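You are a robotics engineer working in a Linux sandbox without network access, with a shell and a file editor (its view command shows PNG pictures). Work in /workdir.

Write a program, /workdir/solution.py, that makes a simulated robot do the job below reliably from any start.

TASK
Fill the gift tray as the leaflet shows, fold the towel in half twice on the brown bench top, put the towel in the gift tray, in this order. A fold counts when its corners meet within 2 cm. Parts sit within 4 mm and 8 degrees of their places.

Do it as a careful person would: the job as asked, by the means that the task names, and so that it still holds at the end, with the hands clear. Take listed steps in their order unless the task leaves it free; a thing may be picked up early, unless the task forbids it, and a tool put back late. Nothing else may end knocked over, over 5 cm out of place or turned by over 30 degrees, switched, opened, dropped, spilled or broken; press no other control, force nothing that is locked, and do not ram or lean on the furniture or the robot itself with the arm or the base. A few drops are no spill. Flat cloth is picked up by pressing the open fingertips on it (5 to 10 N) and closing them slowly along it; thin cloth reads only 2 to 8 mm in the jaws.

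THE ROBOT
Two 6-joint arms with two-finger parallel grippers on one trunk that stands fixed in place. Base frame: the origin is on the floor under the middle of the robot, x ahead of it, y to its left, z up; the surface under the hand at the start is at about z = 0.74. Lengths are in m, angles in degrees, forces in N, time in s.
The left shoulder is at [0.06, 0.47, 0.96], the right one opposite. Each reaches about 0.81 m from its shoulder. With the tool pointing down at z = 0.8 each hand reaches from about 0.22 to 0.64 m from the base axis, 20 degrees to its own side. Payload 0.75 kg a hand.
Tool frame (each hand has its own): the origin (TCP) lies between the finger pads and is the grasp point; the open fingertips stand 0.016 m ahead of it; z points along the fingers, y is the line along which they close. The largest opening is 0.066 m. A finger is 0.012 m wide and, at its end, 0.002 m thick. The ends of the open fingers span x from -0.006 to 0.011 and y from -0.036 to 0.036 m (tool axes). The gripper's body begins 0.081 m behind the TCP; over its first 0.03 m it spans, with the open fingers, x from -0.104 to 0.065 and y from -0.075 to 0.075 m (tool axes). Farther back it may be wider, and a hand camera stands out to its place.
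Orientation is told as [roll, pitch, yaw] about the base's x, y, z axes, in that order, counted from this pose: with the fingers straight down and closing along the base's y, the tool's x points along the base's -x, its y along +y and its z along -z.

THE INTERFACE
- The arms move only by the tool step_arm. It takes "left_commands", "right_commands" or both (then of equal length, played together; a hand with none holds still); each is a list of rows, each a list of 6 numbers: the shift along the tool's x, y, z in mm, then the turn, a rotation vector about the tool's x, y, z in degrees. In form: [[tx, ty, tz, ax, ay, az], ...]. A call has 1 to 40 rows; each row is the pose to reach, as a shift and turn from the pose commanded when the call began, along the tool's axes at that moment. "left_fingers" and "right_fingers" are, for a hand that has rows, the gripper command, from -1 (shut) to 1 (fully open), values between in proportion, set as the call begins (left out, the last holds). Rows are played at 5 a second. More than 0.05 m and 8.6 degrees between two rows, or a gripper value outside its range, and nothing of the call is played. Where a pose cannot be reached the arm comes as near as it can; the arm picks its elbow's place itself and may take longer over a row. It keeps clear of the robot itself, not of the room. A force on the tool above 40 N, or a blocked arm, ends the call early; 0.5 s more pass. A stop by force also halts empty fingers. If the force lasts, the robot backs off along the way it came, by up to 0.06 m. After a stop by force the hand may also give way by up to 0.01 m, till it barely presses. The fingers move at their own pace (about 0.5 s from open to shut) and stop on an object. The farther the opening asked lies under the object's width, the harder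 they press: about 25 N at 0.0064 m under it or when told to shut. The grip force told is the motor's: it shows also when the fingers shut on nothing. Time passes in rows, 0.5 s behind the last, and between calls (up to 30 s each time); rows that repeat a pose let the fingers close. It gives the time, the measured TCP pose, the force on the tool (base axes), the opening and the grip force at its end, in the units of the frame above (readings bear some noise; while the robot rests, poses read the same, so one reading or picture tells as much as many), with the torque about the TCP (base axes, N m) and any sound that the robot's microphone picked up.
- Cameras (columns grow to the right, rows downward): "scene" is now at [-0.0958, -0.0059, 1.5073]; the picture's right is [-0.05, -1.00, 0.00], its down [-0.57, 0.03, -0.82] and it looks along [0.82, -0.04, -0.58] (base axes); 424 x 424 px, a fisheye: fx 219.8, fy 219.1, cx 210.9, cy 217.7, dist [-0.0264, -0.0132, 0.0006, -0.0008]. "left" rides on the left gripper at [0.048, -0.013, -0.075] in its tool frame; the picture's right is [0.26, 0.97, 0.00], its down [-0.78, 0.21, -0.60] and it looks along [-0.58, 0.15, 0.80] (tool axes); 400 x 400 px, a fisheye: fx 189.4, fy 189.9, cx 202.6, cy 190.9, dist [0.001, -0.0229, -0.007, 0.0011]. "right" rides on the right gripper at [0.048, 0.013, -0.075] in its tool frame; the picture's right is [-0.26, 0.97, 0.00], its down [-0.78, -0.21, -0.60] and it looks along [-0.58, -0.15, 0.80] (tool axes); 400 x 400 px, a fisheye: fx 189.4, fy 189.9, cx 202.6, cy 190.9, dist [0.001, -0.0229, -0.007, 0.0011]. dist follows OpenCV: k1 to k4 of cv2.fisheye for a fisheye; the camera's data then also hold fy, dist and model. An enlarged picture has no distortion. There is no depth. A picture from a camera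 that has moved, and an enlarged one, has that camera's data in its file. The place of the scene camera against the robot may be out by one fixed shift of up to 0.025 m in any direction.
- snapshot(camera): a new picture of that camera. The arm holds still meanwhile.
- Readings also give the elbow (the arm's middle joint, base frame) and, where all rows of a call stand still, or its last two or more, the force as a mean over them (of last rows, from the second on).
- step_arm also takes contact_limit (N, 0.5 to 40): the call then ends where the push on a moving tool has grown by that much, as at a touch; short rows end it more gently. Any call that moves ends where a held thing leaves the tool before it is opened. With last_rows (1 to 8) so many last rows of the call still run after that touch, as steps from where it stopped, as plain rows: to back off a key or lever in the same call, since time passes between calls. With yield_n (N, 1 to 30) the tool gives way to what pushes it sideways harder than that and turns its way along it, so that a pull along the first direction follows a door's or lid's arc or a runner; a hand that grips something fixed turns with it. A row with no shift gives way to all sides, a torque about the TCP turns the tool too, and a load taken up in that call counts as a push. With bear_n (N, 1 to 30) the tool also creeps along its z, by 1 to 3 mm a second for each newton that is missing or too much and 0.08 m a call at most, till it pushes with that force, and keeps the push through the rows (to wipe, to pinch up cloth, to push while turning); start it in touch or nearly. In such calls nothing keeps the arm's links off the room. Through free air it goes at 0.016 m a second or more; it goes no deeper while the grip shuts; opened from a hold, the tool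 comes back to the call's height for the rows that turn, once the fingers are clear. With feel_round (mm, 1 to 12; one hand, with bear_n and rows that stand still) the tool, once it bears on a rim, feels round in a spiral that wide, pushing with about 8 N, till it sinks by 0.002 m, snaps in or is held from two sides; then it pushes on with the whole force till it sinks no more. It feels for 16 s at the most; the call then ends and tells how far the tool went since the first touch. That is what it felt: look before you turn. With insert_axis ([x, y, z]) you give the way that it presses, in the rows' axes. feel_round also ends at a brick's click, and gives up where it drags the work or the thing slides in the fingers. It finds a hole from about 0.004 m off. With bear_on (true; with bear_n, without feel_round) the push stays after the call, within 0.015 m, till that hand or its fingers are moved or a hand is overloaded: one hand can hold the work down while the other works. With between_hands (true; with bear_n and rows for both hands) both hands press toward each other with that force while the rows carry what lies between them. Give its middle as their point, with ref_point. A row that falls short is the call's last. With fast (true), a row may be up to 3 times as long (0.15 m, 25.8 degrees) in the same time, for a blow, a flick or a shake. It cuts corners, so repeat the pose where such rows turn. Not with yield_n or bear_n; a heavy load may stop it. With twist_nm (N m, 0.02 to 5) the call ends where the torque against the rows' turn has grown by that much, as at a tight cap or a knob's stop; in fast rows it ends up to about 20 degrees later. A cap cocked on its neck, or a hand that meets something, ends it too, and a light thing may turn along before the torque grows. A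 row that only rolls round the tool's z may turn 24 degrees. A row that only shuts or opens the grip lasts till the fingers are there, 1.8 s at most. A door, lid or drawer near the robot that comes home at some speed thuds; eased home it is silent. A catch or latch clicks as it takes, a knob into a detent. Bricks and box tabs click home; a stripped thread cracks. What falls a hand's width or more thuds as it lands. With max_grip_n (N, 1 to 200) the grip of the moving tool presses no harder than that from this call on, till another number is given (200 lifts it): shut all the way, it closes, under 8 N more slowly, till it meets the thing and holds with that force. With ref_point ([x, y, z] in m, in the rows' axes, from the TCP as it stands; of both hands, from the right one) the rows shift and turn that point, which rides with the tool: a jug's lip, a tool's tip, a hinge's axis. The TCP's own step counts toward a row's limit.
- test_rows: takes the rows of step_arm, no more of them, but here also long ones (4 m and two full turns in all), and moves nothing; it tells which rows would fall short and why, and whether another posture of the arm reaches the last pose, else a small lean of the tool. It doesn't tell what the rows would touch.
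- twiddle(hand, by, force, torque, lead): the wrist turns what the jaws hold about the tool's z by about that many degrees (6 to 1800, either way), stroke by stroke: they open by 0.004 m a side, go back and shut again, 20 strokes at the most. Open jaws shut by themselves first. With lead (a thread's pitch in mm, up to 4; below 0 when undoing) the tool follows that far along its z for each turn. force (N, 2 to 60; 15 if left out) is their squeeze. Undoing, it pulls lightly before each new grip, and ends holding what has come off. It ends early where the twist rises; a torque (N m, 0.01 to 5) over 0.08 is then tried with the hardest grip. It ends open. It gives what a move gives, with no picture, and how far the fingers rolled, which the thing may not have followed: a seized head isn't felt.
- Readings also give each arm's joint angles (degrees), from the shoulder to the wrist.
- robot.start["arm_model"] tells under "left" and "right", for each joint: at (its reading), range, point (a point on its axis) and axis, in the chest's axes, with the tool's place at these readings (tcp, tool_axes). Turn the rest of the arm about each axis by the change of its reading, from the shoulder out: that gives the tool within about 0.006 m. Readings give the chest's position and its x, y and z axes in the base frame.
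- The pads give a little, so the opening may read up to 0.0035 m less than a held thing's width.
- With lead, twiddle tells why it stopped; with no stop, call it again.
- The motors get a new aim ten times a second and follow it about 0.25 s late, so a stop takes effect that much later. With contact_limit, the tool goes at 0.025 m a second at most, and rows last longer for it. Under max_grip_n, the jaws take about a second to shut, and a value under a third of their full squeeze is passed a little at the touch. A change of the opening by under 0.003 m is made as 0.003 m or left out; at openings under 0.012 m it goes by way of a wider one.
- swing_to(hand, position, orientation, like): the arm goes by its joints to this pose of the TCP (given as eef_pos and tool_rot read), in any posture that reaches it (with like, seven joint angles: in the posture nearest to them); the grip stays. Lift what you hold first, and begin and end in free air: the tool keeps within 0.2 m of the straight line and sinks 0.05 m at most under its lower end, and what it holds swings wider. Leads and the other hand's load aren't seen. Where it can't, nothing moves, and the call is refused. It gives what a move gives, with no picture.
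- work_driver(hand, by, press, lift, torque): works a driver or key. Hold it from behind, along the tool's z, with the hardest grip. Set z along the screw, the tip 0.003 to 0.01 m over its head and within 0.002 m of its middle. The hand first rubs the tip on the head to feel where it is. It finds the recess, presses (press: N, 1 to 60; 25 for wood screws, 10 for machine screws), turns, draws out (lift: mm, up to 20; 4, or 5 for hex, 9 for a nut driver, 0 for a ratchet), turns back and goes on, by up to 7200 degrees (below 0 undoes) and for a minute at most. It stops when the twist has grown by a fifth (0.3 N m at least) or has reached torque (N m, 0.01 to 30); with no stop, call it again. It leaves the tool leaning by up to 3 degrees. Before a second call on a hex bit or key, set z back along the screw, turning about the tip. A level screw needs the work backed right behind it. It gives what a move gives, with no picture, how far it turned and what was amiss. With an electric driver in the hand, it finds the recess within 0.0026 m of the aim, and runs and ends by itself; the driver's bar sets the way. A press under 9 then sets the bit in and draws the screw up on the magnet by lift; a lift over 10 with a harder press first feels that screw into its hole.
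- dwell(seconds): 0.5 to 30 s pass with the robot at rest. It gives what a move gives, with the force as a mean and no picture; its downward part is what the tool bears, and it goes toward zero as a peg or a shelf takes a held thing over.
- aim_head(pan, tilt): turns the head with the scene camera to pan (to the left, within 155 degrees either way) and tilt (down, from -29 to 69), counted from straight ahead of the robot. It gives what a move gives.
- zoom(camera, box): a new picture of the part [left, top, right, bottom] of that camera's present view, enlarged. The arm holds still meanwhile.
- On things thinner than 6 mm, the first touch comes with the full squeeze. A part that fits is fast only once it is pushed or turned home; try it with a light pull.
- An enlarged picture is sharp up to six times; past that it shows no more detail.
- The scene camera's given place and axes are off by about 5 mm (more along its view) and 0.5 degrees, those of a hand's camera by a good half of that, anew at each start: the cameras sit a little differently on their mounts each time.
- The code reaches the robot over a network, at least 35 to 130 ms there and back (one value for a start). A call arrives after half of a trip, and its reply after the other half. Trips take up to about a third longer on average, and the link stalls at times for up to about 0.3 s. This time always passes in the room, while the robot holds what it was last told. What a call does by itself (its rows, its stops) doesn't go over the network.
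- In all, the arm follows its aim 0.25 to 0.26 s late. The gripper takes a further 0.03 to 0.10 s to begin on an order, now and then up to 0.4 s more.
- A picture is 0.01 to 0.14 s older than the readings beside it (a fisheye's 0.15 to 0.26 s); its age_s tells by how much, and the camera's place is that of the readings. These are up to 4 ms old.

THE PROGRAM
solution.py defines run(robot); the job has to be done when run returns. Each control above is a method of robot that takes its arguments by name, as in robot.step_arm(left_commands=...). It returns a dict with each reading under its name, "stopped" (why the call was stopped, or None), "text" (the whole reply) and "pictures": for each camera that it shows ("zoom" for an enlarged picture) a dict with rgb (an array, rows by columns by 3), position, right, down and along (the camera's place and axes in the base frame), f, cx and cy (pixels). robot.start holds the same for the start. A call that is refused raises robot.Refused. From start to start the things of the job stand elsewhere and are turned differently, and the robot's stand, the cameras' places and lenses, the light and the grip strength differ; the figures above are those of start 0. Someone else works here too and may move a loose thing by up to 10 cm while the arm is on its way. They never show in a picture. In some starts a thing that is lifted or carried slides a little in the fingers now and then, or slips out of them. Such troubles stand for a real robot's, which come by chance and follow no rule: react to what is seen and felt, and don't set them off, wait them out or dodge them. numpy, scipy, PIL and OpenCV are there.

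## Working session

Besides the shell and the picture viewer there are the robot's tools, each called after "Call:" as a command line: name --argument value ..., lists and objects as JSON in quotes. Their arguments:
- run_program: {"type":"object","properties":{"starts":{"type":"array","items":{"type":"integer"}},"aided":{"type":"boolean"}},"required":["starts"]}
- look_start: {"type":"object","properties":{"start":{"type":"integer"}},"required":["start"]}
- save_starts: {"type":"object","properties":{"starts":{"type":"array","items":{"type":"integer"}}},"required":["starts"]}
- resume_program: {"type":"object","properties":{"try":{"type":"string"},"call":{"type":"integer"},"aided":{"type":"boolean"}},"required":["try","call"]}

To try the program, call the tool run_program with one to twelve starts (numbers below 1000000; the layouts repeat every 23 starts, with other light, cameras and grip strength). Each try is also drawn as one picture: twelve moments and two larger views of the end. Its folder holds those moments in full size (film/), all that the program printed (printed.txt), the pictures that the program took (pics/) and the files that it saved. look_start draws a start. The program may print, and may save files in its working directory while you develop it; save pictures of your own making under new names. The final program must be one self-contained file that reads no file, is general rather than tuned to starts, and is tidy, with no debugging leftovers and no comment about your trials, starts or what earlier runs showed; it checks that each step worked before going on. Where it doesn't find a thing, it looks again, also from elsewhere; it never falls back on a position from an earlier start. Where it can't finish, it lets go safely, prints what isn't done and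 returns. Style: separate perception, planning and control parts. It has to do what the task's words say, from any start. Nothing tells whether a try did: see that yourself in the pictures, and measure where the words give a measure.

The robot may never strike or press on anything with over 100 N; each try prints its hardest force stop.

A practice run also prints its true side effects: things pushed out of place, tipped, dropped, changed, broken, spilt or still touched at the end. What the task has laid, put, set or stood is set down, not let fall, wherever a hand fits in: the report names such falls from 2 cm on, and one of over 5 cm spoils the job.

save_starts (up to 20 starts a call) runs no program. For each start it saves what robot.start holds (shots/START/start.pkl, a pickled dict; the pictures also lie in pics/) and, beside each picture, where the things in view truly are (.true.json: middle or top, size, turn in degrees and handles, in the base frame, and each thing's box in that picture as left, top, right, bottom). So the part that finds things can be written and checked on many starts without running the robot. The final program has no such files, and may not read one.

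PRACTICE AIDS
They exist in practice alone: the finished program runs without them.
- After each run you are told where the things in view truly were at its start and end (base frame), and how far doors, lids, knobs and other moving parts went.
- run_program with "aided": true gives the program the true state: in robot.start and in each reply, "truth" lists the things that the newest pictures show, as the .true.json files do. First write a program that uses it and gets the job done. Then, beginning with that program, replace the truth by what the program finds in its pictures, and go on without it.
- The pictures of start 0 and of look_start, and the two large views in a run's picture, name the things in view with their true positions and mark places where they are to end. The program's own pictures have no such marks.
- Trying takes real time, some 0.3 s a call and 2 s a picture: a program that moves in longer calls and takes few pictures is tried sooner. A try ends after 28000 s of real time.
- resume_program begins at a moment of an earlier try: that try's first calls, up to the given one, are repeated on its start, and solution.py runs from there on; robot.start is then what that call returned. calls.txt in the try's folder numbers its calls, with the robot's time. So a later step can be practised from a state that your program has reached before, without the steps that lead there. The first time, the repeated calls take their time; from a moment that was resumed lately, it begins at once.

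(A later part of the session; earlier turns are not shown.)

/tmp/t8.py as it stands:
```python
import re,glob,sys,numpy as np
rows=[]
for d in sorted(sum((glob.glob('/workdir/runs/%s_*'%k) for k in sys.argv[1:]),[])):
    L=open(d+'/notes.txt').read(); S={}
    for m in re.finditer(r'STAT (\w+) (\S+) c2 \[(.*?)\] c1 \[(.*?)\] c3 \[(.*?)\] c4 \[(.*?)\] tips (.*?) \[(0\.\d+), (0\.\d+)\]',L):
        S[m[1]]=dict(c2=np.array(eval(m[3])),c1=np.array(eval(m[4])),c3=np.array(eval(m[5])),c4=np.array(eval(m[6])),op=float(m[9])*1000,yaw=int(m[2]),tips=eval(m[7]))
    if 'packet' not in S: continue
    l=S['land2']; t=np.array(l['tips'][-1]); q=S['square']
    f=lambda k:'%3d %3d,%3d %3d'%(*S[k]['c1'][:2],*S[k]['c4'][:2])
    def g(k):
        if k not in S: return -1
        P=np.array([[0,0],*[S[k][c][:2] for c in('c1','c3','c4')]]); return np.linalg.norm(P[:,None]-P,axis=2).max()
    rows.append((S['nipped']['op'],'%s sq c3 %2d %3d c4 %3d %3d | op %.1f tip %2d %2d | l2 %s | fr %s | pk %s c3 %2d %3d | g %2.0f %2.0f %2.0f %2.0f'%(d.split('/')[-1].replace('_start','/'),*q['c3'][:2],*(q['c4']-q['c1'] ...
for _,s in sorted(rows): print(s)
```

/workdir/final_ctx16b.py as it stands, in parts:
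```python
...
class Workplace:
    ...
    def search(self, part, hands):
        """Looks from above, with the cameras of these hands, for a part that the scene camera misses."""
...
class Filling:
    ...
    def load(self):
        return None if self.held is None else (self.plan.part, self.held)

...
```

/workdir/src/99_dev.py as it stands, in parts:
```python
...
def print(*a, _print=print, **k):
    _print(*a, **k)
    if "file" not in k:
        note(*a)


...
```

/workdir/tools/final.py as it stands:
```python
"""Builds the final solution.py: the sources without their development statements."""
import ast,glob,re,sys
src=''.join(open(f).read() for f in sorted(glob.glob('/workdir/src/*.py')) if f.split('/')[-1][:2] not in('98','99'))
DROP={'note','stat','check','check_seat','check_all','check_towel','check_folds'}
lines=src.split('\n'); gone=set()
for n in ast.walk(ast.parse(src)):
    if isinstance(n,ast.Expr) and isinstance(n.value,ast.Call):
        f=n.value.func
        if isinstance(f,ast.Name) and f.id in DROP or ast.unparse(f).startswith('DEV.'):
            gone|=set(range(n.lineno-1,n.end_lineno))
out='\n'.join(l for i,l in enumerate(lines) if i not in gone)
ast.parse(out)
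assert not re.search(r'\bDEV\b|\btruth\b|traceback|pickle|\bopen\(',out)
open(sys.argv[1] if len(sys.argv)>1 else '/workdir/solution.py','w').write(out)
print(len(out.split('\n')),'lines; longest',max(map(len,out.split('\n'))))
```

Call:
run_program --starts '[163,164,165,166,167,168,169,170,171,172,173,174]' --aided true

```text
start 163: the program ran to its end; ended at 741 s after 382 calls; force stops 0; side effects: none; picture: runs/105_start163/film.png
truly, at the start (base frame, m): gift tray middle [0.449, -0.286, 0.76], turned 91.0 degrees; hair mask jar middle [0.4, -0.053, 0.765], turned 105.0 degrees; shampoo bar box middle [0.33, -0.08, 0.775], turned -94.0 degrees; hair oil bottle middle [0.508, -0.047, 0.785], turned -54.0 degrees; hair tie box middle [0.509, 0.024, 0.78], turned 73.0 degrees; hair mist bottle middle [0.579, -0.033, 0.789], turned -60.0 degrees; conditioner bottle middle [0.283, 0.023, 0.799], turned -172.0 degrees; towel middle [0.404, 0.303, 0.757], its own corners [[0.321, 0.422, 0.743], [0.415, 0.323, 0.743], [0.549, 0.191, 0.743], [0.3, 0.17, 0.743]], 36% lying open; brown bench top top [0.605, 0.02, 0.74], turned -90.0 degrees; gift tray top [0.449, -0.253, 0.744], turned 91.0 degrees
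truly, at the end (base frame, m): gift tray middle [0.448, -0.286, 0.76], turned 90.0 degrees; hair mask jar middle [0.572, -0.373, 0.769], turned 90.0 degrees; shampoo bar box middle [0.515, -0.374, 0.779], turned -89.0 degrees; hair oil bottle middle [0.468, -0.374, 0.789], turned -100.0 degrees; hair tie box middle [0.42, -0.375, 0.784], turned 90.0 degrees; hair mist bottle middle [0.374, -0.374, 0.793], turned -134.0 degrees; conditioner bottle middle [0.322, -0.376, 0.803], turned 143.0 degrees; towel middle [0.455, -0.252, 0.756], its own corners [[0.562, -0.17, 0.767], [0.557, -0.182, 0.747], [0.547, -0.167, 0.751], [0.566, -0.17, 0.75]], 27% lying open; brown bench top top [0.605, 0.02, 0.74], turned -90.0 degrees; gift tray top [0.448, -0.253, 0.744], turned 90.0 degrees; sun fluid box middle [0.535, -0.82, 0.789], turned -75.0 degrees; wide lock lid middle [0.45, -0.895, 0.757], turned -99.0 degrees
The gift tray is filled, with the folded towel in it.

start 164: the program ran to its end; ended at 775 s after 393 calls; force stops 0; side effects: none; picture: runs/105_start164/film.png
truly, at the start (base frame, m): gift tray middle [0.514, -0.3, 0.76], turned 5.0 degrees; hair mask jar middle [0.325, -0.06, 0.765], turned 24.0 degrees; shampoo bar box middle [0.459, 0.03, 0.775], turned 87.0 degrees; hair oil bottle middle [0.49, -0.068, 0.785], turned 140.0 degrees; hair tie box middle [0.415, -0.057, 0.78], turned -67.0 degrees; hair mist bottle middle [0.596, -0.05, 0.789], turned -71.0 degrees; conditioner bottle middle [0.604, 0.024, 0.799], turned 5.0 degrees; towel middle [0.453, 0.331, 0.757], its own corners [[0.343, 0.429, 0.743], [0.461, 0.357, 0.743], [0.618, 0.245, 0.743], [0.375, 0.184, 0.743]], 37% lying open; brown bench top top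 [0.655, 0.07, 0.74], turned -90.0 degrees; gift tray top [0.547, -0.298, 0.744], turned 5.0 degrees
truly, at the end (base frame, m): gift tray middle [0.513, -0.301, 0.76], turned 4.0 degrees; hair mask jar middle [0.436, -0.43, 0.769], turned 29.0 degrees; shampoo bar box middle [0.43, -0.375, 0.779], turned -176.0 degrees; hair oil bottle middle [0.427, -0.326, 0.789], turned 175.0 degrees; hair tie box middle [0.423, -0.279, 0.784], turned -176.0 degrees; hair mist bottle middle [0.419, -0.234, 0.793], turned -22.0 degrees; conditioner bottle middle [0.416, -0.181, 0.803], turned -65.0 degrees; towel middle [0.558, -0.31, 0.756], its own corners [[0.626, -0.411, 0.786], [0.63, -0.416, 0.749], [0.64, -0.413, 0.747], [0.64, -0.405, 0.76]], 28% lying open; brown bench top top [0.655, 0.07, 0.74], turned -90.0 degrees; gift tray top [0.546, -0.299, 0.744], turned 4.0 degrees; sun fluid box middle [0.585, -0.77, 0.789], turned -75.0 degrees; wide lock lid middle [0.5, -0.845, 0.757], turned -99.0 degrees
The gift tray is filled, with the folded towel in it.

start 165: the program ran to its end; ended at 822 s after 423 calls; force stops 0; side effects: none; picture: runs/105_start165/film.png
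truly, at the start (base frame, m): gift tray middle [0.478, -0.363, 0.76], turned -142.0 degrees; hair mask jar middle [0.312, -0.037, 0.765], turned 173.0 degrees; shampoo bar box middle [0.582, -0.044, 0.775], turned -75.0 degrees; hair oil bottle middle [0.498, 0.0, 0.785], turned -76.0 degrees; hair tie box middle [0.437, 0.035, 0.78], turned 178.0 degrees; hair mist bottle middle [0.56, -0.122, 0.789], turned -100.0 degrees; conditioner bottle middle [0.487, -0.079, 0.799], turned -165.0 degrees; towel middle [0.41, 0.303, 0.757], its own corners [[0.314, 0.411, 0.743], [0.417, 0.326, 0.743], [0.562, 0.206, 0.743], [0.317, 0.168, 0.743]], 37% lying open; brown bench top top [0.605, 0.02, 0.74], turned -90.0 degrees; gift tray top [0.452, -0.384, 0.744], turned -142.0 degrees
truly, at the end (base frame, m): gift tray middle [0.475, -0.364, 0.76], turned -142.0 degrees; hair mask jar middle [0.47, -0.213, 0.769], turned 121.0 degrees; shampoo bar box middle [0.504, -0.257, 0.779], turned -142.0 degrees; hair oil bottle middle [0.534, -0.294, 0.789], turned -173.0 degrees; hair tie box middle [0.563, -0.332, 0.784], turned -142.0 degrees; hair mist bottle middle [0.591, -0.368, 0.793], turned -168.0 degrees; conditioner bottle middle [0.623, -0.409, 0.803], turned 53.0 degrees; towel middle [0.465, -0.391, 0.756], its own corners [[0.588, -0.427, 0.78], [0.581, -0.429, 0.747], [0.591, -0.427, 0.748], [0.59, -0.426, 0.758]], 27% lying open; brown bench top top [0.605, 0.02, 0.74], turned -90.0 degrees; gift tray top [0.449, -0.384, 0.744], turned -142.0 degrees; sun fluid box middle [0.535, -0.82, 0.789], turned -75.0 degrees; wide lock lid middle [0.45, -0.895, 0.757], turned -99.0 degrees
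The gift tray is filled, with the folded towel in it.

start 166: the program ran to its end; ended at 895 s after 430 calls; force stops 0; side effects: none; picture: runs/105_start166/film.png
truly, at the start (base frame, m): gift tray middle [0.513, -0.359, 0.76], turned -97.0 degrees; hair mask jar middle [0.302, -0.076, 0.765], turned 32.0 degrees; shampoo bar box middle [0.616, -0.07, 0.775], turned 171.0 degrees; hair oil bottle middle [0.308, 0.063, 0.785], turned -99.0 degrees; hair tie box middle [0.566, -0.183, 0.78], turned 177.0 degrees; hair mist bottle middle [0.558, -0.02, 0.789], turned -61.0 degrees; conditioner bottle middle [0.439, -0.046, 0.799], turned -15.0 degrees; towel middle [0.461, 0.293, 0.759], its own corners [[0.336, 0.363, 0.743], [0.461, 0.311, 0.743], [0.623, 0.232, 0.743], [0.39, 0.14, 0.743]], 35% lying open; brown bench top top [0.605, 0.02, 0.74], turned -90.0 degrees; gift tray top [0.509, -0.392, 0.744], turned -97.0 degrees
truly, at the end (base frame, m): gift tray middle [0.514, -0.359, 0.76], turned -97.0 degrees; hair mask jar middle [0.405, -0.256, 0.769], turned 24.0 degrees; shampoo bar box middle [0.459, -0.264, 0.779], turned 83.0 degrees; hair oil bottle middle [0.508, -0.269, 0.789], turned -163.0 degrees; hair tie box middle [0.553, -0.276, 0.784], turned -97.0 degrees; hair mist bottle middle [0.6, -0.281, 0.793], turned -147.0 degrees; conditioner bottle middle [0.651, -0.288, 0.803], turned -52.0 degrees; towel middle [0.526, -0.388, 0.756], its own corners [[0.638, -0.328, 0.774], [0.644, -0.334, 0.747], [0.64, -0.323, 0.747], [0.638, -0.322, 0.755]], 27% lying open; brown bench top top [0.605, 0.02, 0.74], turned -90.0 degrees; gift tray top [0.509, -0.392, 0.744], turned -97.0 degrees; sun fluid box middle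 [0.535, -0.82, 0.789], turned -75.0 degrees; wide lock lid middle [0.45, -0.895, 0.757], turned -99.0 degrees
The gift tray is filled, with the folded towel in it.

start 167: the program ran to its end; ended at 764 s after 396 calls; force stops 0; side effects: none; picture: runs/105_start167/film.png
truly, at the start (base frame, m): gift tray middle [0.453, -0.351, 0.76], turned 79.0 degrees; hair mask jar middle [0.401, 0.001, 0.765], turned 70.0 degrees; shampoo bar box middle [0.292, -0.13, 0.775], turned -47.0 degrees; hair oil bottle middle [0.462, -0.153, 0.785], turned -167.0 degrees; hair tie box middle [0.515, -0.036, 0.78], turned -120.0 degrees; hair mist bottle middle [0.6, -0.008, 0.789], turned -84.0 degrees; conditioner bottle middle [0.616, -0.088, 0.799], turned 164.0 degrees; towel middle [0.375, 0.266, 0.759], its own corners [[0.261, 0.33, 0.767], [0.369, 0.286, 0.743], [0.527, 0.227, 0.743], [0.339, 0.105, 0.743]], 34% lying open; brown bench top top [0.605, 0.02, 0.74], turned -90.0 degrees; gift tray top [0.46, -0.319, 0.744], turned 79.0 degrees
truly, at the end (base frame, m): gift tray middle [0.452, -0.351, 0.76], turned 78.0 degrees; hair mask jar middle [0.554, -0.462, 0.769], turned 28.0 degrees; shampoo bar box middle [0.499, -0.45, 0.779], turned -102.0 degrees; hair oil bottle middle [0.452, -0.44, 0.789], turned 136.0 degrees; hair tie box middle [0.406, -0.432, 0.784], turned -101.0 degrees; hair mist bottle middle [0.362, -0.421, 0.793], turned 175.0 degrees; conditioner bottle middle [0.31, -0.411, 0.803], turned 62.0 degrees; towel middle [0.487, -0.318, 0.756], its own corners [[0.602, -0.264, 0.763], [0.599, -0.272, 0.747], [0.593, -0.259, 0.747], [0.605, -0.261, 0.757]], 27% lying open; brown bench top top [0.605, 0.02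, 0.74], turned -90.0 degrees; gift tray top [0.459, -0.318, 0.744], turned 78.0 degrees; sun fluid box middle [0.535, -0.82, 0.789], turned -75.0 degrees; wide lock lid middle [0.45, -0.895, 0.757], turned -99.0 degrees
Setback: the hair oil bottle does not sit in its pocket.
The gift tray is filled, with the folded towel in it.

start 168: the program ran to its end; ended at 827 s after 383 calls; force stops 0; side effects: none; picture: runs/105_start168/film.png
truly, at the start (base frame, m): gift tray middle [0.491, -0.361, 0.76], turned 92.0 degrees; hair mask jar middle [0.285, -0.173, 0.765], turned 172.0 degrees; shampoo bar box middle [0.525, -0.011, 0.775], turned -5.0 degrees; hair oil bottle middle [0.431, 0.008, 0.785], turned -104.0 degrees; hair tie box middle [0.51, -0.147, 0.78], turned -41.0 degrees; hair mist bottle middle [0.614, -0.089, 0.789], turned -109.0 degrees; conditioner bottle middle [0.623, -0.163, 0.799], turned 27.0 degrees; towel middle [0.433, 0.261, 0.757], its own corners [[0.295, 0.322, 0.743], [0.431, 0.282, 0.743], [0.604, 0.21, 0.743], [0.375, 0.106, 0.743]], 36% lying open; brown bench top top [0.605, 0.02, 0.74], turned -90.0 degrees; gift tray top [0.49, -0.328, 0.744], turned 92.0 degrees
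truly, at the end (base frame, m): gift tray middle [0.491, -0.361, 0.76], turned 92.0 degrees; hair mask jar middle [0.617, -0.444, 0.769], turned 158.0 degrees; shampoo bar box middle [0.559, -0.447, 0.779], turned 92.0 degrees; hair oil bottle middle [0.511, -0.448, 0.789], turned -148.0 degrees; hair tie box middle [0.465, -0.449, 0.784], turned -88.0 degrees; hair mist bottle middle [0.419, -0.451, 0.793], turned 178.0 degrees; conditioner bottle middle [0.368, -0.453, 0.803], turned -60.0 degrees; towel middle [0.502, -0.328, 0.756], its own corners [[0.605, -0.249, 0.77], [0.601, -0.248, 0.747], [0.595, -0.239, 0.747], [0.605, -0.243, 0.764]], 28% lying open; brown bench top top [0.605, 0.02, 0.74], turned -90.0 degrees; gift tray top [0.49, -0.328, 0.744], turned 92.0 degrees; sun fluid box middle [0.535, -0.82, 0.789], turned -75.0 degrees; wide lock lid middle [0.45, -0.895, 0.757], turned -99.0 degrees
The gift tray is filled, with the folded towel in it.

start 169: the program ran to its end; ended at 743 s after 377 calls; force stops 1, the hardest at 40 N; side effects: none; picture: runs/105_start169/film.png
truly, at the start (base frame, m): gift tray middle [0.475, -0.491, 0.76], turned -64.0 degrees; hair mask jar middle [0.444, -0.115, 0.765], turned -96.0 degrees; shampoo bar box middle [0.404, -0.274, 0.775], turned 165.0 degrees; hair oil bottle middle [0.275, -0.068, 0.785], turned 37.0 degrees; hair tie box middle [0.333, -0.139, 0.78], turned 71.0 degrees; hair mist bottle middle [0.523, -0.187, 0.789], turned -119.0 degrees; conditioner bottle middle [0.594, -0.158, 0.799], turned -87.0 degrees; towel middle [0.477, 0.162, 0.757], its own corners [[0.38, 0.271, 0.743], [0.486, 0.183, 0.743], [0.594, 0.053, 0.743], [0.385, 0.018, 0.743]], 37%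 lying open; brown bench top top [0.605, -0.08, 0.74], turned -90.0 degrees; gift tray top [0.489, -0.52, 0.744], turned -64.0 degrees
truly, at the end (base frame, m): gift tray middle [0.473, -0.491, 0.76], turned -65.0 degrees; hair mask jar middle [0.325, -0.463, 0.769], turned -160.0 degrees; shampoo bar box middle [0.377, -0.439, 0.779], turned 115.0 degrees; hair oil bottle middle [0.42, -0.419, 0.789], turned 2.0 degrees; hair tie box middle [0.461, -0.398, 0.784], turned -65.0 degrees; hair mist bottle middle [0.503, -0.378, 0.793], turned -139.0 degrees; conditioner bottle middle [0.55, -0.356, 0.803], turned -109.0 degrees; towel middle [0.485, -0.53, 0.756], its own corners [[0.423, -0.641, 0.767], [0.417, -0.633, 0.747], [0.42, -0.647, 0.747], [0.416, -0.649, 0.759]], 27% lying open; brown bench top top [0.605, -0.08, 0.74], turned -90.0 degrees; gift tray top [0.487, -0.52, 0.744], turned -65.0 degrees
Setback: the arm stopped in row 2 (right hand): the force on the tool passed its limit at 40 N (the readings are from after the stop); the commanded pose is now the measured one.
The gift tray is filled, with the folded towel in it.

start 170: the program ran to its end; ended at 772 s after 389 calls; force stops 0; side effects: none; picture: runs/105_start170/film.png
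truly, at the start (base frame, m): gift tray middle [0.453, -0.403, 0.76], turned -96.0 degrees; hair mask jar middle [0.475, -0.151, 0.765], turned -27.0 degrees; shampoo bar box middle [0.639, -0.148, 0.775], turned -19.0 degrees; hair oil bottle middle [0.375, -0.085, 0.785], turned -126.0 degrees; hair tie box middle [0.277, -0.152, 0.78], turned -11.0 degrees; hair mist bottle middle [0.529, -0.218, 0.789], turned -63.0 degrees; conditioner bottle middle [0.615, -0.063, 0.799], turned 174.0 degrees; towel middle [0.361, 0.162, 0.758], its own corners [[0.245, 0.245, 0.743], [0.364, 0.182, 0.743], [0.526, 0.08, 0.743], [0.287, 0.011, 0.743]], 36% lying open; brown bench top top [0.605, -0.08, 0.74], turned -90.0 degrees; gift tray top [0.449, -0.436, 0.744], turned -96.0 degrees
truly, at the end (base frame, m): gift tray middle [0.451, -0.403, 0.76], turned -95.0 degrees; hair mask jar middle [0.339, -0.304, 0.769], turned -63.0 degrees; shampoo bar box middle [0.393, -0.31, 0.779], turned -95.0 degrees; hair oil bottle middle [0.442, -0.314, 0.789], turned -177.0 degrees; hair tie box middle [0.489, -0.319, 0.784], turned 84.0 degrees; hair mist bottle middle [0.535, -0.322, 0.793], turned -94.0 degrees; conditioner bottle middle [0.586, -0.327, 0.803], turned -161.0 degrees; towel middle [0.439, -0.44, 0.756], its own corners [[0.331, -0.505, 0.771], [0.327, -0.5, 0.747], [0.325, -0.51, 0.749], [0.335, -0.511, 0.764]], 28% lying open; brown bench top top [0.605, -0.08, 0.74], turned -90.0 degrees; gift tray top [0.448, -0.436, 0.744], turned -95.0 degrees
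Setback: the arm stopped in row 7 (right hand): the held thing left the tool; the commanded pose is now the measured one.
The gift tray is filled, with the folded towel in it.

start 171: the program ran to its end; ended at 750 s after 389 calls; force stops 0; side effects: none; picture: runs/105_start171/film.png
truly, at the start (base frame, m): gift tray middle [0.478, -0.345, 0.76], turned -5.0 degrees; hair mask jar middle [0.304, -0.05, 0.765], turned -170.0 degrees; shampoo bar box middle [0.471, 0.058, 0.775], turned 73.0 degrees; hair oil bottle middle [0.421, -0.09, 0.785], turned -14.0 degrees; hair tie box middle [0.526, -0.119, 0.78], turned -69.0 degrees; hair mist bottle middle [0.498, -0.021, 0.789], turned -75.0 degrees; conditioner bottle middle [0.603, -0.099, 0.799], turned 2.0 degrees; towel middle [0.376, 0.276, 0.758], its own corners [[0.275, 0.381, 0.743], [0.384, 0.295, 0.743], [0.523, 0.169, 0.743], [0.274, 0.146, 0.743]], 37% lying open; brown bench top top [0.605, 0.02, 0.74], turned -90.0 degrees; gift tray top [0.51, -0.348, 0.744], turned -5.0 degrees
truly, at the end (base frame, m): gift tray middle [0.476, -0.346, 0.76], turned -5.0 degrees; hair mask jar middle [0.379, -0.46, 0.769], turned 170.0 degrees; shampoo bar box middle [0.383, -0.403, 0.779], turned -5.0 degrees; hair oil bottle middle [0.387, -0.356, 0.789], turned 12.0 degrees; hair tie box middle [0.391, -0.309, 0.784], turned -6.0 degrees; hair mist bottle middle [0.395, -0.264, 0.793], turned -51.0 degrees; conditioner bottle middle [0.399, -0.212, 0.803], turned 57.0 degrees; towel middle [0.511, -0.36, 0.756], its own corners [[0.584, -0.465, 0.772], [0.575, -0.473, 0.747], [0.585, -0.466, 0.747], [0.585, -0.468, 0.76]], 27% lying open; brown bench top top [0.605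, 0.02, 0.74], turned -90.0 degrees; gift tray top [0.509, -0.348, 0.744], turned -5.0 degrees; sun fluid box middle [0.535, -0.82, 0.789], turned -75.0 degrees; wide lock lid middle [0.45, -0.895, 0.757], turned -99.0 degrees
The gift tray is filled, with the folded towel in it.

start 172: the program ran to its end; ended at 955 s after 481 calls; force stops 0; side effects: none; picture: runs/105_start172/film.png
truly, at the start (base frame, m): gift tray middle [0.489, -0.276, 0.76], turned -159.0 degrees; hair mask jar middle [0.309, -0.003, 0.765], turned -157.0 degrees; shampoo bar box middle [0.361, 0.098, 0.775], turned 6.0 degrees; hair oil bottle middle [0.692, 0.11, 0.785], turned -28.0 degrees; hair tie box middle [0.559, 0.016, 0.78], turned 94.0 degrees; hair mist bottle middle [0.582, 0.088, 0.789], turned -115.0 degrees; conditioner bottle middle [0.481, -0.038, 0.799], turned 172.0 degrees; towel middle [0.417, 0.367, 0.758], its own corners [[0.304, 0.456, 0.743], [0.422, 0.387, 0.743], [0.578, 0.286, 0.743], [0.34, 0.218, 0.743]], 37% lying open; brown bench top top [0.605, 0.12, 0.74], turned -90.0 degrees; gift tray top [0.458, -0.288, 0.744], turned -159.0 degrees
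truly, at the end (base frame, m): gift tray middle [0.488, -0.278, 0.76], turned -158.0 degrees; hair mask jar middle [0.526, -0.131, 0.769], turned 148.0 degrees; shampoo bar box middle [0.546, -0.184, 0.779], turned 22.0 degrees; hair oil bottle middle [0.564, -0.229, 0.789], turned -51.0 degrees; hair tie box middle [0.58, -0.272, 0.784], turned 21.0 degrees; hair mist bottle middle [0.598, -0.314, 0.793], turned 153.0 degrees; conditioner bottle middle [0.616, -0.362, 0.803], turned 89.0 degrees; towel middle [0.475, -0.299, 0.756], its own corners [[0.574, -0.375, 0.779], [0.577, -0.376, 0.747], [0.582, -0.373, 0.748], [0.582, -0.372, 0.759]], 27% lying open; brown bench top top [0.605, 0.12, 0.74], turned -90.0 degrees; gift tray top [0.457, -0.29, 0.744], turned -158.0 degrees; sun fluid box middle [0.535, -0.72, 0.789], turned -75.0 degrees; wide lock lid middle [0.45, -0.795, 0.757], turned -99.0 degrees; tall security case middle [0.555, -0.81, 0.783], turned -78.0 degrees
The gift tray is filled, with the folded towel in it.

start 173: the program ran to its end; ended at 883 s after 420 calls; force stops 0; side effects: none; picture: runs/105_start173/film.png
truly, at the start (base frame, m): gift tray middle [0.428, -0.246, 0.76], turned -90.0 degrees; hair mask jar middle [0.351, -0.063, 0.765], turned -108.0 degrees; shampoo bar box middle [0.395, 0.144, 0.775], turned -47.0 degrees; hair oil bottle middle [0.491, 0.089, 0.785], turned -55.0 degrees; hair tie box middle [0.318, 0.083, 0.78], turned -28.0 degrees; hair mist bottle middle [0.451, -0.005, 0.789], turned -66.0 degrees; conditioner bottle middle [0.552, 0.052, 0.799], turned -78.0 degrees; towel middle [0.336, 0.352, 0.758], its own corners [[0.257, 0.47, 0.743], [0.342, 0.371, 0.743],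 [0.459, 0.218, 0.743], [0.216, 0.231, 0.743]], 37% lying open; brown bench top top [0.555, 0.12, 0.74], turned -90.0 degrees; gift tray top [0.428, -0.279, 0.744], turned -90.0 degrees
truly, at the end (base frame, m): gift tray middle [0.428, -0.245, 0.76], turned -90.0 degrees; hair mask jar middle [0.306, -0.156, 0.769], turned -108.0 degrees; shampoo bar box middle [0.362, -0.156, 0.779], turned -90.0 degrees; hair oil bottle middle [0.41, -0.156, 0.789], turned -99.0 degrees; hair tie box middle [0.458, -0.157, 0.784], turned -91.0 degrees; hair mist bottle middle [0.503, -0.156, 0.793], turned -91.0 degrees; conditioner bottle middle [0.555, -0.156, 0.803], turned -121.0 degrees; towel middle [0.444, -0.272, 0.756], its own corners [[0.55, -0.2, 0.767], [0.542, -0.209, 0.747], [0.545, -0.193, 0.747], [0.545, -0.193, 0.76]], 28% lying open; brown bench top top [0.555, 0.12, 0.74], turned -90.0 degrees; gift tray top [0.428, -0.278, 0.744], turned -90.0 degrees; sun fluid box middle [0.485, -0.72, 0.789], turned -75.0 degrees; wide lock lid middle [0.4, -0.795, 0.757], turned -99.0 degrees; tall security case middle [0.505, -0.81, 0.783], turned -78.0 degrees
Setback: the arm stopped in row 6 (right hand): the held thing left the tool; the commanded pose is now the measured one.
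The gift tray is filled, with the folded towel in it.

start 174: the program ran to its end; ended at 955 s after 463 calls; force stops 0; side effects: none; picture: runs/105_start174/film.png
truly, at the start (base frame, m): gift tray middle [0.556, -0.271, 0.76], turned -116.0 degrees; hair mask jar middle [0.316, 0.121, 0.765], turned -97.0 degrees; shampoo bar box middle [0.485, 0.02, 0.775], turned 104.0 degrees; hair oil bottle middle [0.356, 0.015, 0.785], turned 72.0 degrees; hair tie box middle [0.312, -0.162, 0.78], turned 166.0 degrees; hair mist bottle middle [0.585, 0.054, 0.789], turned -65.0 degrees; conditioner bottle middle [0.658, 0.116, 0.799], turned -68.0 degrees; towel middle [0.538, 0.317, 0.759], its own corners [[0.465, 0.442, 0.743], [0.545, 0.336, 0.743], [0.659, 0.185, 0.743], [0.413, 0.217, 0.743]], 34% lying open; brown bench top top [0.655, 0.07, 0.74], turned -90.0 degrees; gift tray top [0.541, -0.3, 0.744], turned -116.0 degrees
truly, at the end (base frame, m): gift tray middle [0.556, -0.271, 0.76], turned -117.0 degrees; hair mask jar middle [0.487, -0.137, 0.769], turned -123.0 degrees; shampoo bar box middle [0.538, -0.163, 0.779], turned 63.0 degrees; hair oil bottle middle [0.579, -0.183, 0.789], turned 0.0 degrees; hair tie box middle [0.622, -0.205, 0.784], turned -117.0 degrees; hair mist bottle middle [0.663, -0.225, 0.793], turned -92.0 degrees; conditioner bottle middle [0.709, -0.249, 0.803], turned 175.0 degrees; towel middle [0.547, -0.303, 0.756], its own corners [[0.675, -0.292, 0.758], [0.674, -0.278, 0.747], [0.666, -0.267, 0.752], [0.673, -0.279, 0.753]], 27% lying open; brown bench top top [0.655, 0.07, 0.74], turned -90.0 degrees; gift tray top [0.542, -0.3, 0.744], turned -117.0 degrees; sun fluid box middle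 [0.585, -0.77, 0.789], turned -75.0 degrees; wide lock lid middle [0.5, -0.845, 0.757], turned -99.0 degrees
Setback: a layer of the towel slipped from the fingers.
The gift tray is filled, with the folded towel in it.
```

```bash
cd /workdir && python3 tools/final.py; python3 /tmp/t8.py 105; python3 /tmp/t11.py | head -4; grep -h overshoot runs/105_*/notes.txt | awk '{printf "%s ", $NF}'
```

```text
3106 lines; longest 110
105/165 sq c3  0  -8 c4  -5 -16 | op 3.9 tip 18 16 | l2  26  14,  8  15 | fr  16   1,  5  -9 | pk   3   2,  4  -9 c3  1  -9 | g 17 11 20 10
105/171 sq c3  3  -9 c4  -5 -19 | op 4.6 tip 17 20 | l2  19  13, -3  16 | fr  11  -3, -5  -4 | pk   2   0, -3  -4 c3  3 -10 | g 16 10 19 12
105/172 sq c3  3  -7 c4  -3 -12 | op 4.6 tip 18 24 | l2  22  23, 12  24 | fr  13   6,  4  -5 | pk   3   5,  3  -5 c3  3  -9 | g 17 14 18  8
105/174 sq c3 12  -7 c4   8  -6 | op 4.7 tip 13 39 | l2  19  30, 13  28 | fr  -3  11,  0   0 | pk -10  15,  2  -1 c3 11  -5 | g 19 29 26 26
105/166 sq c3  3  -9 c4   3 -19 | op 5.1 tip 17 14 | l2  22  14,  1  15 | fr   9   0,  1  -8 | pk   6  -1,  2  -8 c3  5 -10 | g 11 11 19 14
105/173 sq c3 -5  -7 c4   0 -12 | op 6.3 tip 10 20 | l2  18  19,  6  22 | fr  10   7, -5  -4 | pk  -8  11, -4  -4 c3 -5  -6 | g 20 17 28 16
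105/164 sq c3  5  -9 c4   2 -16 | op 6.5 tip 12 26 | l2  20  24,  9  25 | fr   8   7,  3   7 | pk   2   6,  3   2 c3  4 -10 | g 15 16 26 16
105/163 sq c3 10 -13 c4   1 -24 | op 7.0 tip 11  9 | l2  19  13, -3  21 | fr   6  -7, -8  -7 | pk  -4  -5, -9  -6 c3  9 -15 | g 20 20 20 19
105/168 sq c3  7  -9 c4  -1 -15 | op 7.0 tip 13 26 | l2  19  24,  4  27 | fr   9   5, -6   1 | pk  -1   6, -3   1 c3  6  -9 | g 17 17 17 14
105/169 sq c3  0  -9 c4  -1 -15 | op 7.0 tip 16 17 | l2  21  15,  1  17 | fr   9  -4, -4  -6 | pk  -2  -1, -3  -6 c3  0  -9 | g 13  9 17 16
105/170 sq c3 -2  -5 c4  -3  -8 | op 7.2 tip 14 18 | l2  19  21,  9  18 | fr   7   2, -1 -13 | pk   0   2, -1 -13 c3 -2  -4 | g 17 15 17 13
105/167 sq c3  0  -5 c4   2 -14 | op 7.3 tip 19 18 | l2  22  18,  6  19 | fr   9   1, -1  -4 | pk  -1   4,  0  -4 c3  1  -7 | g 11 11 20 14
-0.0026 0.0019 0.0026 -0.0001 0.0015 0.004 -0.0032 0.0099 0.0 0.0027 0.0041 0.0116 Traceback (most recent call last):
  File "/tmp/t11.py", line 14, in <module>
    raised=[l for l in T[:S['raised']['k']] if 'corner stack right' in l][-1]
                          ~^^^^^^^^^^
KeyError: 'raised'
```

```bash
cd /workdir && sed -n '/STAT land1/,$p' runs/105_start174/notes.txt | grep -v "sink\|towel \[\|tray\|entry\| at \[" | cut -c1-200; grep -B8 -A3 "Setback" runs/105_start169/notes.txt | cut -c1-170;  for s in 170 173; do grep -B5 -A3 "Setback" runs/105_start$s/notes.txt | cut -c1-170; done
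```

```text
[320 593s] STAT land1 17 c2 [376, -91, 3] c1 [3, 255, 3] c3 [27, 0, 25] c4 [37, 235, 36] tips [[34, 235, 19], [23, 4, 19]] [0.0025, 0.0025] gaps [39, 27, 255, 235, 256, 238]
[326 607s] SHAPE 1 0.0671 (array([ 297.5,  154.9,  372.3, -100.7,  617.3,  -22.1,  543.1,  225.4]), array([266.3, 257.3, 258.4, 255.5]), 17)
[327 607s] STAT square 17 c2 [377, -91, 3] c1 [0, 255, 3] c3 [14, -6, 20] c4 [11, 243, 18] tips [] [0.0335, 0.0335] gaps [16, 15, 255, 250, 262, 244]
[327 607s] cost 5.7036 1.404 [ -14.2  -95.1    0.     0.     0.  -856.7]
[341 664s] SHAPE 1 0.0673 (array([293.2,  99.5, 544.4,  -9.6, 642. , 217.2, 404.6, 329.6]), array([273.9, 246.9, 262.7, 255.6]), 65)
[342 664s] STAT square 65 c2 [533, -5, 3] c1 [-1, 256, 3] c3 [12, -8, 17] c4 [9, 244, 18] tips [] [0.0122, 0.0122] gaps [16, 14, 256, 252, 264, 244]
[342 664s] cost 1.5013 1.404 [ -0.8  -0.3   0.    0.    0.  -10.1]
[346 683s] corner stack right [293.2  99.5] [298.4  97.3]
[350 691s]   pressed right 2.4423 [ 2.6  0.2 -3. ] tilt 30.6286 reach 12.9506
[354 704s]   pinched right 0.004
[359 712s] corner stack left [404.6 329.6] [406.2 326.9]
[363 721s]   pressed left -1.476 [-2.4  0.7  1.7] tilt 4.0353 reach 25.0372
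[364 723s]   pinched left 0.0043
[367 726s] STAT nipped 65 c2 [523, 5, 3] c1 [26, 223, 9] c3 [11, -8, 15] c4 [22, 221, 30] tips [[233, 229, 18], [23, 215, 7]] [0.0043, 0.004] gaps [4, 14, 224, 229, 231, 222]
[372 747s] Setback: a layer of the towel slipped from the fingers.
[378 762s] SHAPE 1 0.0653 (array([296.1, 101.4, 542.8,  -7.6, 631. , 228.1, 396.8, 328.7]), array([269.7, 251.7, 254.9, 248.6]), 68)
[379 762s] STAT square 68 c2 [534, 1, 3] c1 [13, 252, 9] c3 [12, -7, 15] c4 [21, 246, 18] tips [] [0.0331, 0.0324] gaps [10, 14, 253, 253, 260, 247]
[379 762s] cost 1.4823 1.404 [-5.1  3.2  0.   0.   0.  31.7]
[383 781s] corner stack right [296.1 101.4] [303.4 106.2]
[387 790s]   pressed right 1.4659 [ 1.4  0.6 -3.4] tilt 33.5599 reach 10.6753
[391 798s]   pinched right 0.0047
[396 807s] corner stack left [396.8 328.7] [399.4 333.4]
[400 815s]   pressed left -1.0895 [-1.3  0.7  1.4] tilt 4.0353 reach 23.8387
[401 818s]   pinched left 0.0047
[404 820s] STAT nipped 68 c2 [530, 13, 3] c1 [34, 222, 26] c3 [11, -5, 12] c4 [36, 221, 33] tips [[233, 230, 17], [34, 215, 4]] [0.0043, 0.0047] gaps [3, 12, 225, 228, 229, 224]
[407 828s] corner stack right [544.    5.9] [563.6  -2. ]
[409 830s] corner stack left [632.2 241.6] [622.2 240.4]
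[410 830s] STAT raised 71 c2 [570, -1, 3] c1 [13, 147, 115] c3 [11, -2, 13] c4 [10, 142, 119] tips [[203, 154, 94], [2, 153, 94]] [0.0043, 0.0043] gaps [6, 12, 147, 144, 149, 142]
[412 836s] STAT land2 71 c2 [571, -1, 3] c1 [19, 30, 47] c3 [11, -2, 12] c4 [13, 28, 52] tips [[210, 62, 25], [13, 39, 26]] [0.004, 0.0043] gaps [6, 12, 35, 30, 33, 30]
[416 843s] STAT free 71 c2 [571, -1, 3] c1 [-3, 11, 19] c3 [11, -2, 11] c4 [0, 0, 10] tips [[211, 62, 24], [3, 24, 113]] [0.004, 0.0331] gaps [11, 12, 11, 12, 19, 0]
[426 869s] SHAPE 2 0.0352 (array([430.9,  19. , 568.2,  -9.5, 621.4, 238.9, 480.8, 261.6]), array([140.2, 254. , 142.4, 247.7]), 78)
[427 869s] STAT packet 78 c2 [570, -2, 3] c1 [-10, 15, 17] c3 [11, -5, 12] c4 [2, -1, 10] tips [] [0.0331, 0.0122] gaps [20, 12, 18, 10, 29, 2]
[431 879s] corner stack right [568.2  -9.5] [573.1 -13. ]
[431 879s] overshoot 0.0116
[436 890s]   pressed right -0.4229 [ 1.1  0.1 -1.4] tilt 35.6062 reach 5.5496
[441 901s]   pinched right 0.0104
[444 903s] STAT scooped 78 c2 [550, 35, 4] c1 [-9, 12, 29] c3 [1, -12, 39] c4 [2, -5, 29] tips [[6, 17, 10]] [0.0331, 0.0101] gaps [20, 12, 15, 7, 26, 5]
[446 907s] STAT lifted 78 c2 [548, 64, 124] c1 [-13, 12, 148] c3 [-4, -13, 158] c4 [-3, -6, 149] tips [[5, 17, 132]] [0.0331, 0.0097] gaps [20, 14, 17, 8, 26, 6]
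[450 925s] STAT carried 153 c2 [340, -239, 265] c1 [25, 17, 282] c3 [34, -11, 273] c4 [25, -2, 271] tips [] [0.0331, 0.009] gaps [19, 36, 30, 13, 29, 26]
[452 934s] STAT land3 153 c2 [637, -305, 20] c1 [23, 8, 45] c3 [30, -13, 36] c4 [23, -3, 31] tips [[16, 16, 17]] [0.0331, 0.009] gaps [11, 33, 24, 12, 22, 23]
[456 940s] STAT in 153 c2 [674, -278, 7] c1 [-7, 12, 18] c3 [12, -6, 12] c4 [0, 1, 13] tips [[35, 46, 103]] [0.0331, 0.0331] gaps [13, 14, 14, 14, 27, 1]
[459 945s]   fold  0.0038 true [[4, 15, 18], [12, 3, 7], [24, -4, 12], [12, 4, 13]]
[462 954s] SHAPE 2 0.0348 (array([ 673.4, -407.8,  680.3, -272.4,  444. , -202.7,  400.3, -334.2]), array([135.5, 246.4, 138.5, 282.9]), 164)
[463 954s] STAT end 153 c2 [674, -278, 7] c1 [-7, 12, 18] c3 [12, -6, 12] c4 [0, 1, 13] tips [] [0.0331, 0.0122] gaps [13, 14, 14, 14, 27, 1]
[463 954s] bay 0.0048
[463 954s] real 1305.4679 cpu 49.2093
[272 507s] STAT square 67 c2 [530, -75, 3] c1 [1, 257, 3] c3 [0, -9, 11] c4 [1, 240, 9] tips [] [0.012, 0.012] gaps [17, 9, 257, 249, 266, 240]
[272 507s] cost 0.2021 0.1724 [-1.1  4.7 -0.   0.   0.  10.9]
[276 520s]    towel [[294, 28, 3], [530, -75, 3], [538, -79, 11], [310, 21, 9]]
[276 520s] corner stack right [290.   27.5] [293.7  24.2]
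[277 522s]   sink 0.046 [ 0.9 -0.4 -0.7  0.3  2.   3.1]
[278 524s]   sink 0.028 [ 0.6 -1.  -1.  -0.   1.4  1.8]
[279 526s]   sink 0.01 [ -1.4  -1.4  -2.6 -10.    0.6  -0.5]
[280 528s]   pressed right -2.2844 [-1.4 -2.6 -4.1] tilt 11.0761 reach 18.7527
[281 529s] Setback: the arm stopped in row 2 (right hand): the force on the tool passed its limit at 40 N (the readings are from after the stop); the commanded pose is no
[286 542s]    towel [[289, 28, 3], [522, -76, 3], [530, -80, 11], [303, 21, 9]]
[286 542s] SHAPE 1 0.0647 (array([284. ,  27.1, 532.2, -81.2, 627.9, 140. , 388.2, 247.7]), array([270.8, 240.9, 262.8, 244. ]), 66)
[287 542s] STAT square 66 c2 [522, -76, 3] c1 [-1, 255, 3] c3 [0, -9, 11] c4 [-2, 240, 9] tips [] [0.012, 0.0529] gaps [16, 9, 255, 248, 264, 240]
[77 157s]   sink 0.025 [-0.8 -1.3 -2.8 -5.4  6.9 -0.7]
[78 158s]   sink 0.016 [-1.   0.6 -3.2 -5.4  6.9 -0.9]
[79 160s]   sink 0.006 [-1.4  0.3 -4.  -2.2  1.5 -1. ]
[80 161s]   sink 0.0 [ 0.3  0.1 -2.2  2.9 -0.5  0.6]
[81 163s] width 0.0488 0.05
[82 165s] Setback: the arm stopped in row 7 (right hand): the held thing left the tool; the commanded pose is now the measured one.
[85 175s] find tray (496, 504, array([-4.8, -1. , -4.2, -2.9, -3.5,  3.5]))
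[88 175s] found hair mask jar 128 128 [ 484.2 -156.3]
[88 175s] found hair oil bottle 127 129 [375.8 -87.6]
[73 161s]   sink 0.03 [ 1.2  0.5  1.3 -0.8 -4.6 -7.1]
[74 164s]   sink 0.016 [ 0.7  0.5  0.6  3.8 -5.   3.8]
[75 166s]   sink 0.006 [-0.1  1.2 -0.2  5.3  0.2  1.6]
[76 167s]   sink 0.0 [ 0.9  1.4 -0.1  5.4  0.4  0.4]
[77 169s] width 0.0241 0.025
[78 171s] Setback: the arm stopped in row 6 (right hand): the held thing left the tool; the commanded pose is now the measured one.
[81 182s] find tray (583, 597, array([-1.1, -1.1, -0. ,  1.4, -1.1,  0.4]))
[84 182s] found shampoo bar box 148 149 [278.   -4.6]
[84 182s] found hair mask jar 124 124 [351.2 -64.2]
```

```bash
cd /workdir && grep -n "def press" -A24 src/60_control.py; cat > /tmp/f2.py <<'EOF'
import pickle,glob,re,numpy as np
np.set_printoptions(precision=0,suppress=True,linewidth=200)
for d in sorted(glob.glob('/workdir/runs/10[015]_*')):
    T=open(d+'/notes.txt').read()
    T=T[T.index('STAT land1'):] if 'STAT land1' in T else ''
    m=re.search(r'\[(\d+) \d+s\]   pressed right (\S+) \[(.*?)\] tilt (\S+) reach (\S+)',T)
    if not m: continue
    L=pickle.load(open(d+'/log.pkl','rb')); i=int(m[1])
    F=[np.array(L[j][2]['right_force']) for j in range(i-1,i+5) if 'right_force' in L[j][2]]
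    print(d[-12:],'tilt %2.0f z %s'%(float(m[4]),m[3].split()[-1]),np.array(L[i][2]['right_joint angles'])[[0,1,3,4,5]],*F[:5],'STOP' if any('limit' in str(L[j][2].get('stopped')) for j in range(i,i+5)) else '')
EOF
python3 /tmp/f2.py
```

```text
143:    def press(self, hand, opening, force, pose=None, **options):
144-        """Bears down on what lies under the tool and sets its opening; it may slide to a pose.
145-
146-        The command then lies beyond the tool by an unknown way, so the rows are plain steps.
147-        """
148-        rows = [] if pose is None else [self.calibration.joints(hand, each)
149-                                        for each in pose_line(self.tool(hand), pose, 0.005)]
150-        rows = rows or [self.command[hand]]
151-        self._play({hand: rows + rows[-1:] * max(4, 7 - len(rows))}, {hand: opening}, bear_n=force,
152-                   insert_axis=(self.tool(hand)[:3, :3].T @ -UP).tolist(), **options)
153-
154-    def line(self, hand, pose, step=ROW_STEP, touching=False):
155-        self.trace({hand: pose_line(self.tool(hand), pose, step)}, touching=touching)
156-
157-    def miss(self, hand, pose):
158-        """How far the tool is from a pose, a turn counting by its effect 5 cm away."""
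159-        return float(np.linalg.norm(difference(pose, self.tool(hand)) * np.repeat([1.0, 0.05], 3)))
160-
161-    def aside(self, hand, pose):
162-        """How far the tool is from the upright line through a pose."""
163-        return float(np.linalg.norm((pose - self.tool(hand))[:2, 3]))
164-
165-    def sink(self, hand, pose, heights, tolerance=0.0):
166-        """Lowers the tool toward a pose by slow steps, till it is within `tolerance` of above it.
167-
100_start117 tilt 34 z 2.7 [62. 48. 80. 44. 27.] [1. 2. 4.] [ -5. -13.  13.] [-6. -9.  7.] [-0. -1. 10.] [2. 2. 8.] 
100_start119 tilt 25 z 0.8 [63. 49. 75. 21. 36.] [1. 1. 5.] [ -4. -11.  14.] [ -8. -14.  10.] [ 1.  2. 10.] [-3. -4. 10.] 
100_start121 tilt 11 z 2.1 [63. 48. 74.  4. 48.] [-4. -9.  4.] [ -5. -11.  11.] [ -6. -11.  11.] [ 2.  6. 11.] [ 0.  1. 10.] 
100_start124 tilt 14 z 1.1 [63. 47. 76.  3. 45.] [2. 3. 4.] [ 0.  0. 14.] [-1. -3. 11.] [ 3.  7. 11.] [-0.  2. 11.] 
100_start128 tilt 31 z -2.6 [61. 54. 67. 30. 36.] [ 0. -0.  5.] [ -9. -18.  14.] [ -7. -11.  11.] [-2. -3. 12.] [ 1.  0. 11.] 
100_start129 tilt 28 z -0.4 [61. 46. 83. 31. 33.] [1. 1. 4.] [ -4. -10.  16.] [ -7. -11.  10.] [-3. -6. 12.] [1. 1. 9.] 
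100_start130 tilt 31 z 1.8 [61. 47. 81. 36. 32.] [-4. -7.  5.] [ -7. -15.  14.] [ -8. -14.  10.] [-3. -3. 10.] [1. 2. 9.] 
100_start131 tilt 28 z -0.9 [59. 45. 84. 36. 32.] [2. 1. 4.] [ -5. -12.  17.] [ -9. -12.  10.] [-0. -2. 12.] [ 1.  1. 12.] 
100_start137 tilt 11 z -0.4 [62. 48. 75.  7. 48.] [1. 1. 4.] [-3. -7. 14.] [ -8. -12.   9.] [2. 4. 9.] [ 0.  2. 10.] 
100_start150 tilt 28 z 0.7 [61. 53. 68. 29. 40.] [ -7. -13.   6.] [ -6. -13.  13.] [ -9. -16.  10.] [ 2.  4. 10.] [2. 3. 9.] 
101_start138 tilt 14 z -1.1 [64. 48. 74.  4. 43.] [-4. -7.  5.] [ -7. -14.  15.] [ 0. -1.  0.] [ 3.  3. -6.] [ 7. -5.  2.] STOP
101_start139 tilt 28 z -0.8 [61. 52. 70. 25. 37.] [-3. -4.  5.] [-2. -8. 11.] [ -7. -11.   8.] [ 1.  2. 11.] [1. 3. 9.] 
101_start140 tilt 28 z 3. [60. 48. 78. 34. 35.] [-2. -4.  4.] [ -7. -14.  11.] [-10. -13.  11.] [-4. -8. 12.] [ 1. -0. 11.] 
101_start141 tilt 34 z 0.3 [61. 54. 69. 32. 31.] [ -7. -13.   7.] [ -8. -17.  12.] [-10. -17.  11.] [-4. -8. 14.] [-1. -2. 11.] 
101_start142 tilt 28 z 1.8 [62. 48. 77. 28. 34.] [1. 1. 5.] [-2. -7. 13.] [ -7. -12.  10.] [ 2.  4. 11.] [2. 2. 9.] 
101_start143 tilt 14 z 1.2 [63. 49. 73.  5. 46.] [1. 2. 4.] [-2. -6. 16.] [ -7. -11.   8.] [-2. -0. 10.] [-0.  2. 10.] 
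101_start144 tilt 16 z 3.5 [63. 48. 74.  8. 42.] [-0. -1.  4.] [-4. -7. 12.] [ -8. -14.   9.] [ 1.  5. 11.] [ 0.  4. 11.] 
101_start145 tilt 14 z 0.9 [62. 47. 76.  8. 41.] [1. 3. 4.] [-3. -8. 13.] [-6. -9.  9.] [-1. -1. 10.] [ 1.  6. 10.] 
101_start146 tilt 11 z -3. [64. 48. 76. -1. 45.] [ -5. -12.   4.] [ -8. -15.  15.] [-5. -7. 10.] [ 1.  3. 11.] [1. 6. 9.] 
101_start147 tilt 14 z 2.7 [63. 49. 73.  3. 47.] [ -7. -12.   5.] [-2. -4. 14.] [-10. -16.  10.] [-2. -2. 13.] [ 1.  3. 10.] 
101_start148 tilt 34 z 0.2 [62. 48. 80. 40. 25.] [-3. -8.  6.] [ -5. -13.  15.] [4. 6. 1.] [ 1.  4. -7.] [ 8. -5.  2.] STOP
101_start149 tilt 31 z 3. [64. 52. 71. 29. 30.] [2. 4. 5.] [ -5. -10.  14.] [ -9. -15.   9.] [-2. -6. 12.] [-3. -4. 10.] 
105_start163 tilt 31 z 2.3 [60. 47. 80. 41. 33.] [1. 0. 4.] [ 1. -3. 12.] [ -8. -12.   8.] [ 0.  0. 10.] [1. 2. 9.] 
105_start164 tilt 28 z 0.4 [62. 52. 70. 21. 34.] [-6. -9.  5.] [ -8. -16.  12.] [ -9. -15.  11.] [-4. -7. 13.] [ 3.  5. 11.] 
105_start165 tilt 28 z -0.9 [62. 48. 78. 27. 34.] [-5. -8.  5.] [ -7. -16.  13.] [ -5. -10.   9.] [-2. -4.  9.] [ 2.  4. 10.] 
105_start166 tilt 14 z -0.7 [63. 48. 74.  5. 46.] [-2. -4.  4.] [ -3. -10.  14.] [-5. -9.  9.] [-0.  2. 13.] [ 1.  5. 10.] 
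105_start167 tilt 11 z 2.5 [63. 48. 72.  3. 48.] [ -7. -15.   3.] [ -5. -10.  11.] [ -7. -11.   9.] [ 2.  5. 10.] [ 2.  4. 11.] 
105_start168 tilt 14 z -0.8 [63. 48. 75.  7. 41.] [ -6. -12.   4.] [-10. -20.  15.] [ -7. -12.  11.] [ 0.  3. 12.] [3. 6. 9.] 
105_start169 tilt 11 z -4.1 [64. 48. 74.  1. 46.] [-3. -6.  4.] [ -6. -14.  15.] [-0. -1. -0.] [ 2.  4. -6.] [ 8. -4.  2.] STOP
105_start170 tilt 14 z 0.3 [63. 49. 72.  3. 47.] [ -8. -15.   3.] [ -6. -12.  14.] [ -8. -11.   9.] [3. 6. 8.] [4. 9. 9.] 
105_start171 tilt 28 z 0.7 [61. 48. 79. 32. 34.] [ -7. -11.   6.] [ -8. -15.  14.] [ -8. -11.  10.] [-6. -9. 11.] [ 1. -1. 10.] 
105_start172 tilt 31 z 2.6 [63. 52. 71. 30. 31.] [2. 1. 4.] [ -8. -18.  15.] [ -8. -16.  11.] [-0. -2. 13.] [ 0.  2. 13.] 
105_start173 tilt 31 z -0.7 [61. 53. 69. 35. 38.] [-0. -1.  6.] [-4. -8. 12.] [-5. -9.  9.] [-2. -4. 12.] [ 2.  2. 10.] 
105_start174 tilt 31 z -3. [61. 54. 67. 30. 36.] [ -6. -12.   5.] [-2. -8. 10.] [ -8. -15.   8.] [-1. -4. 12.] [ 2.  2. 10.] 
```

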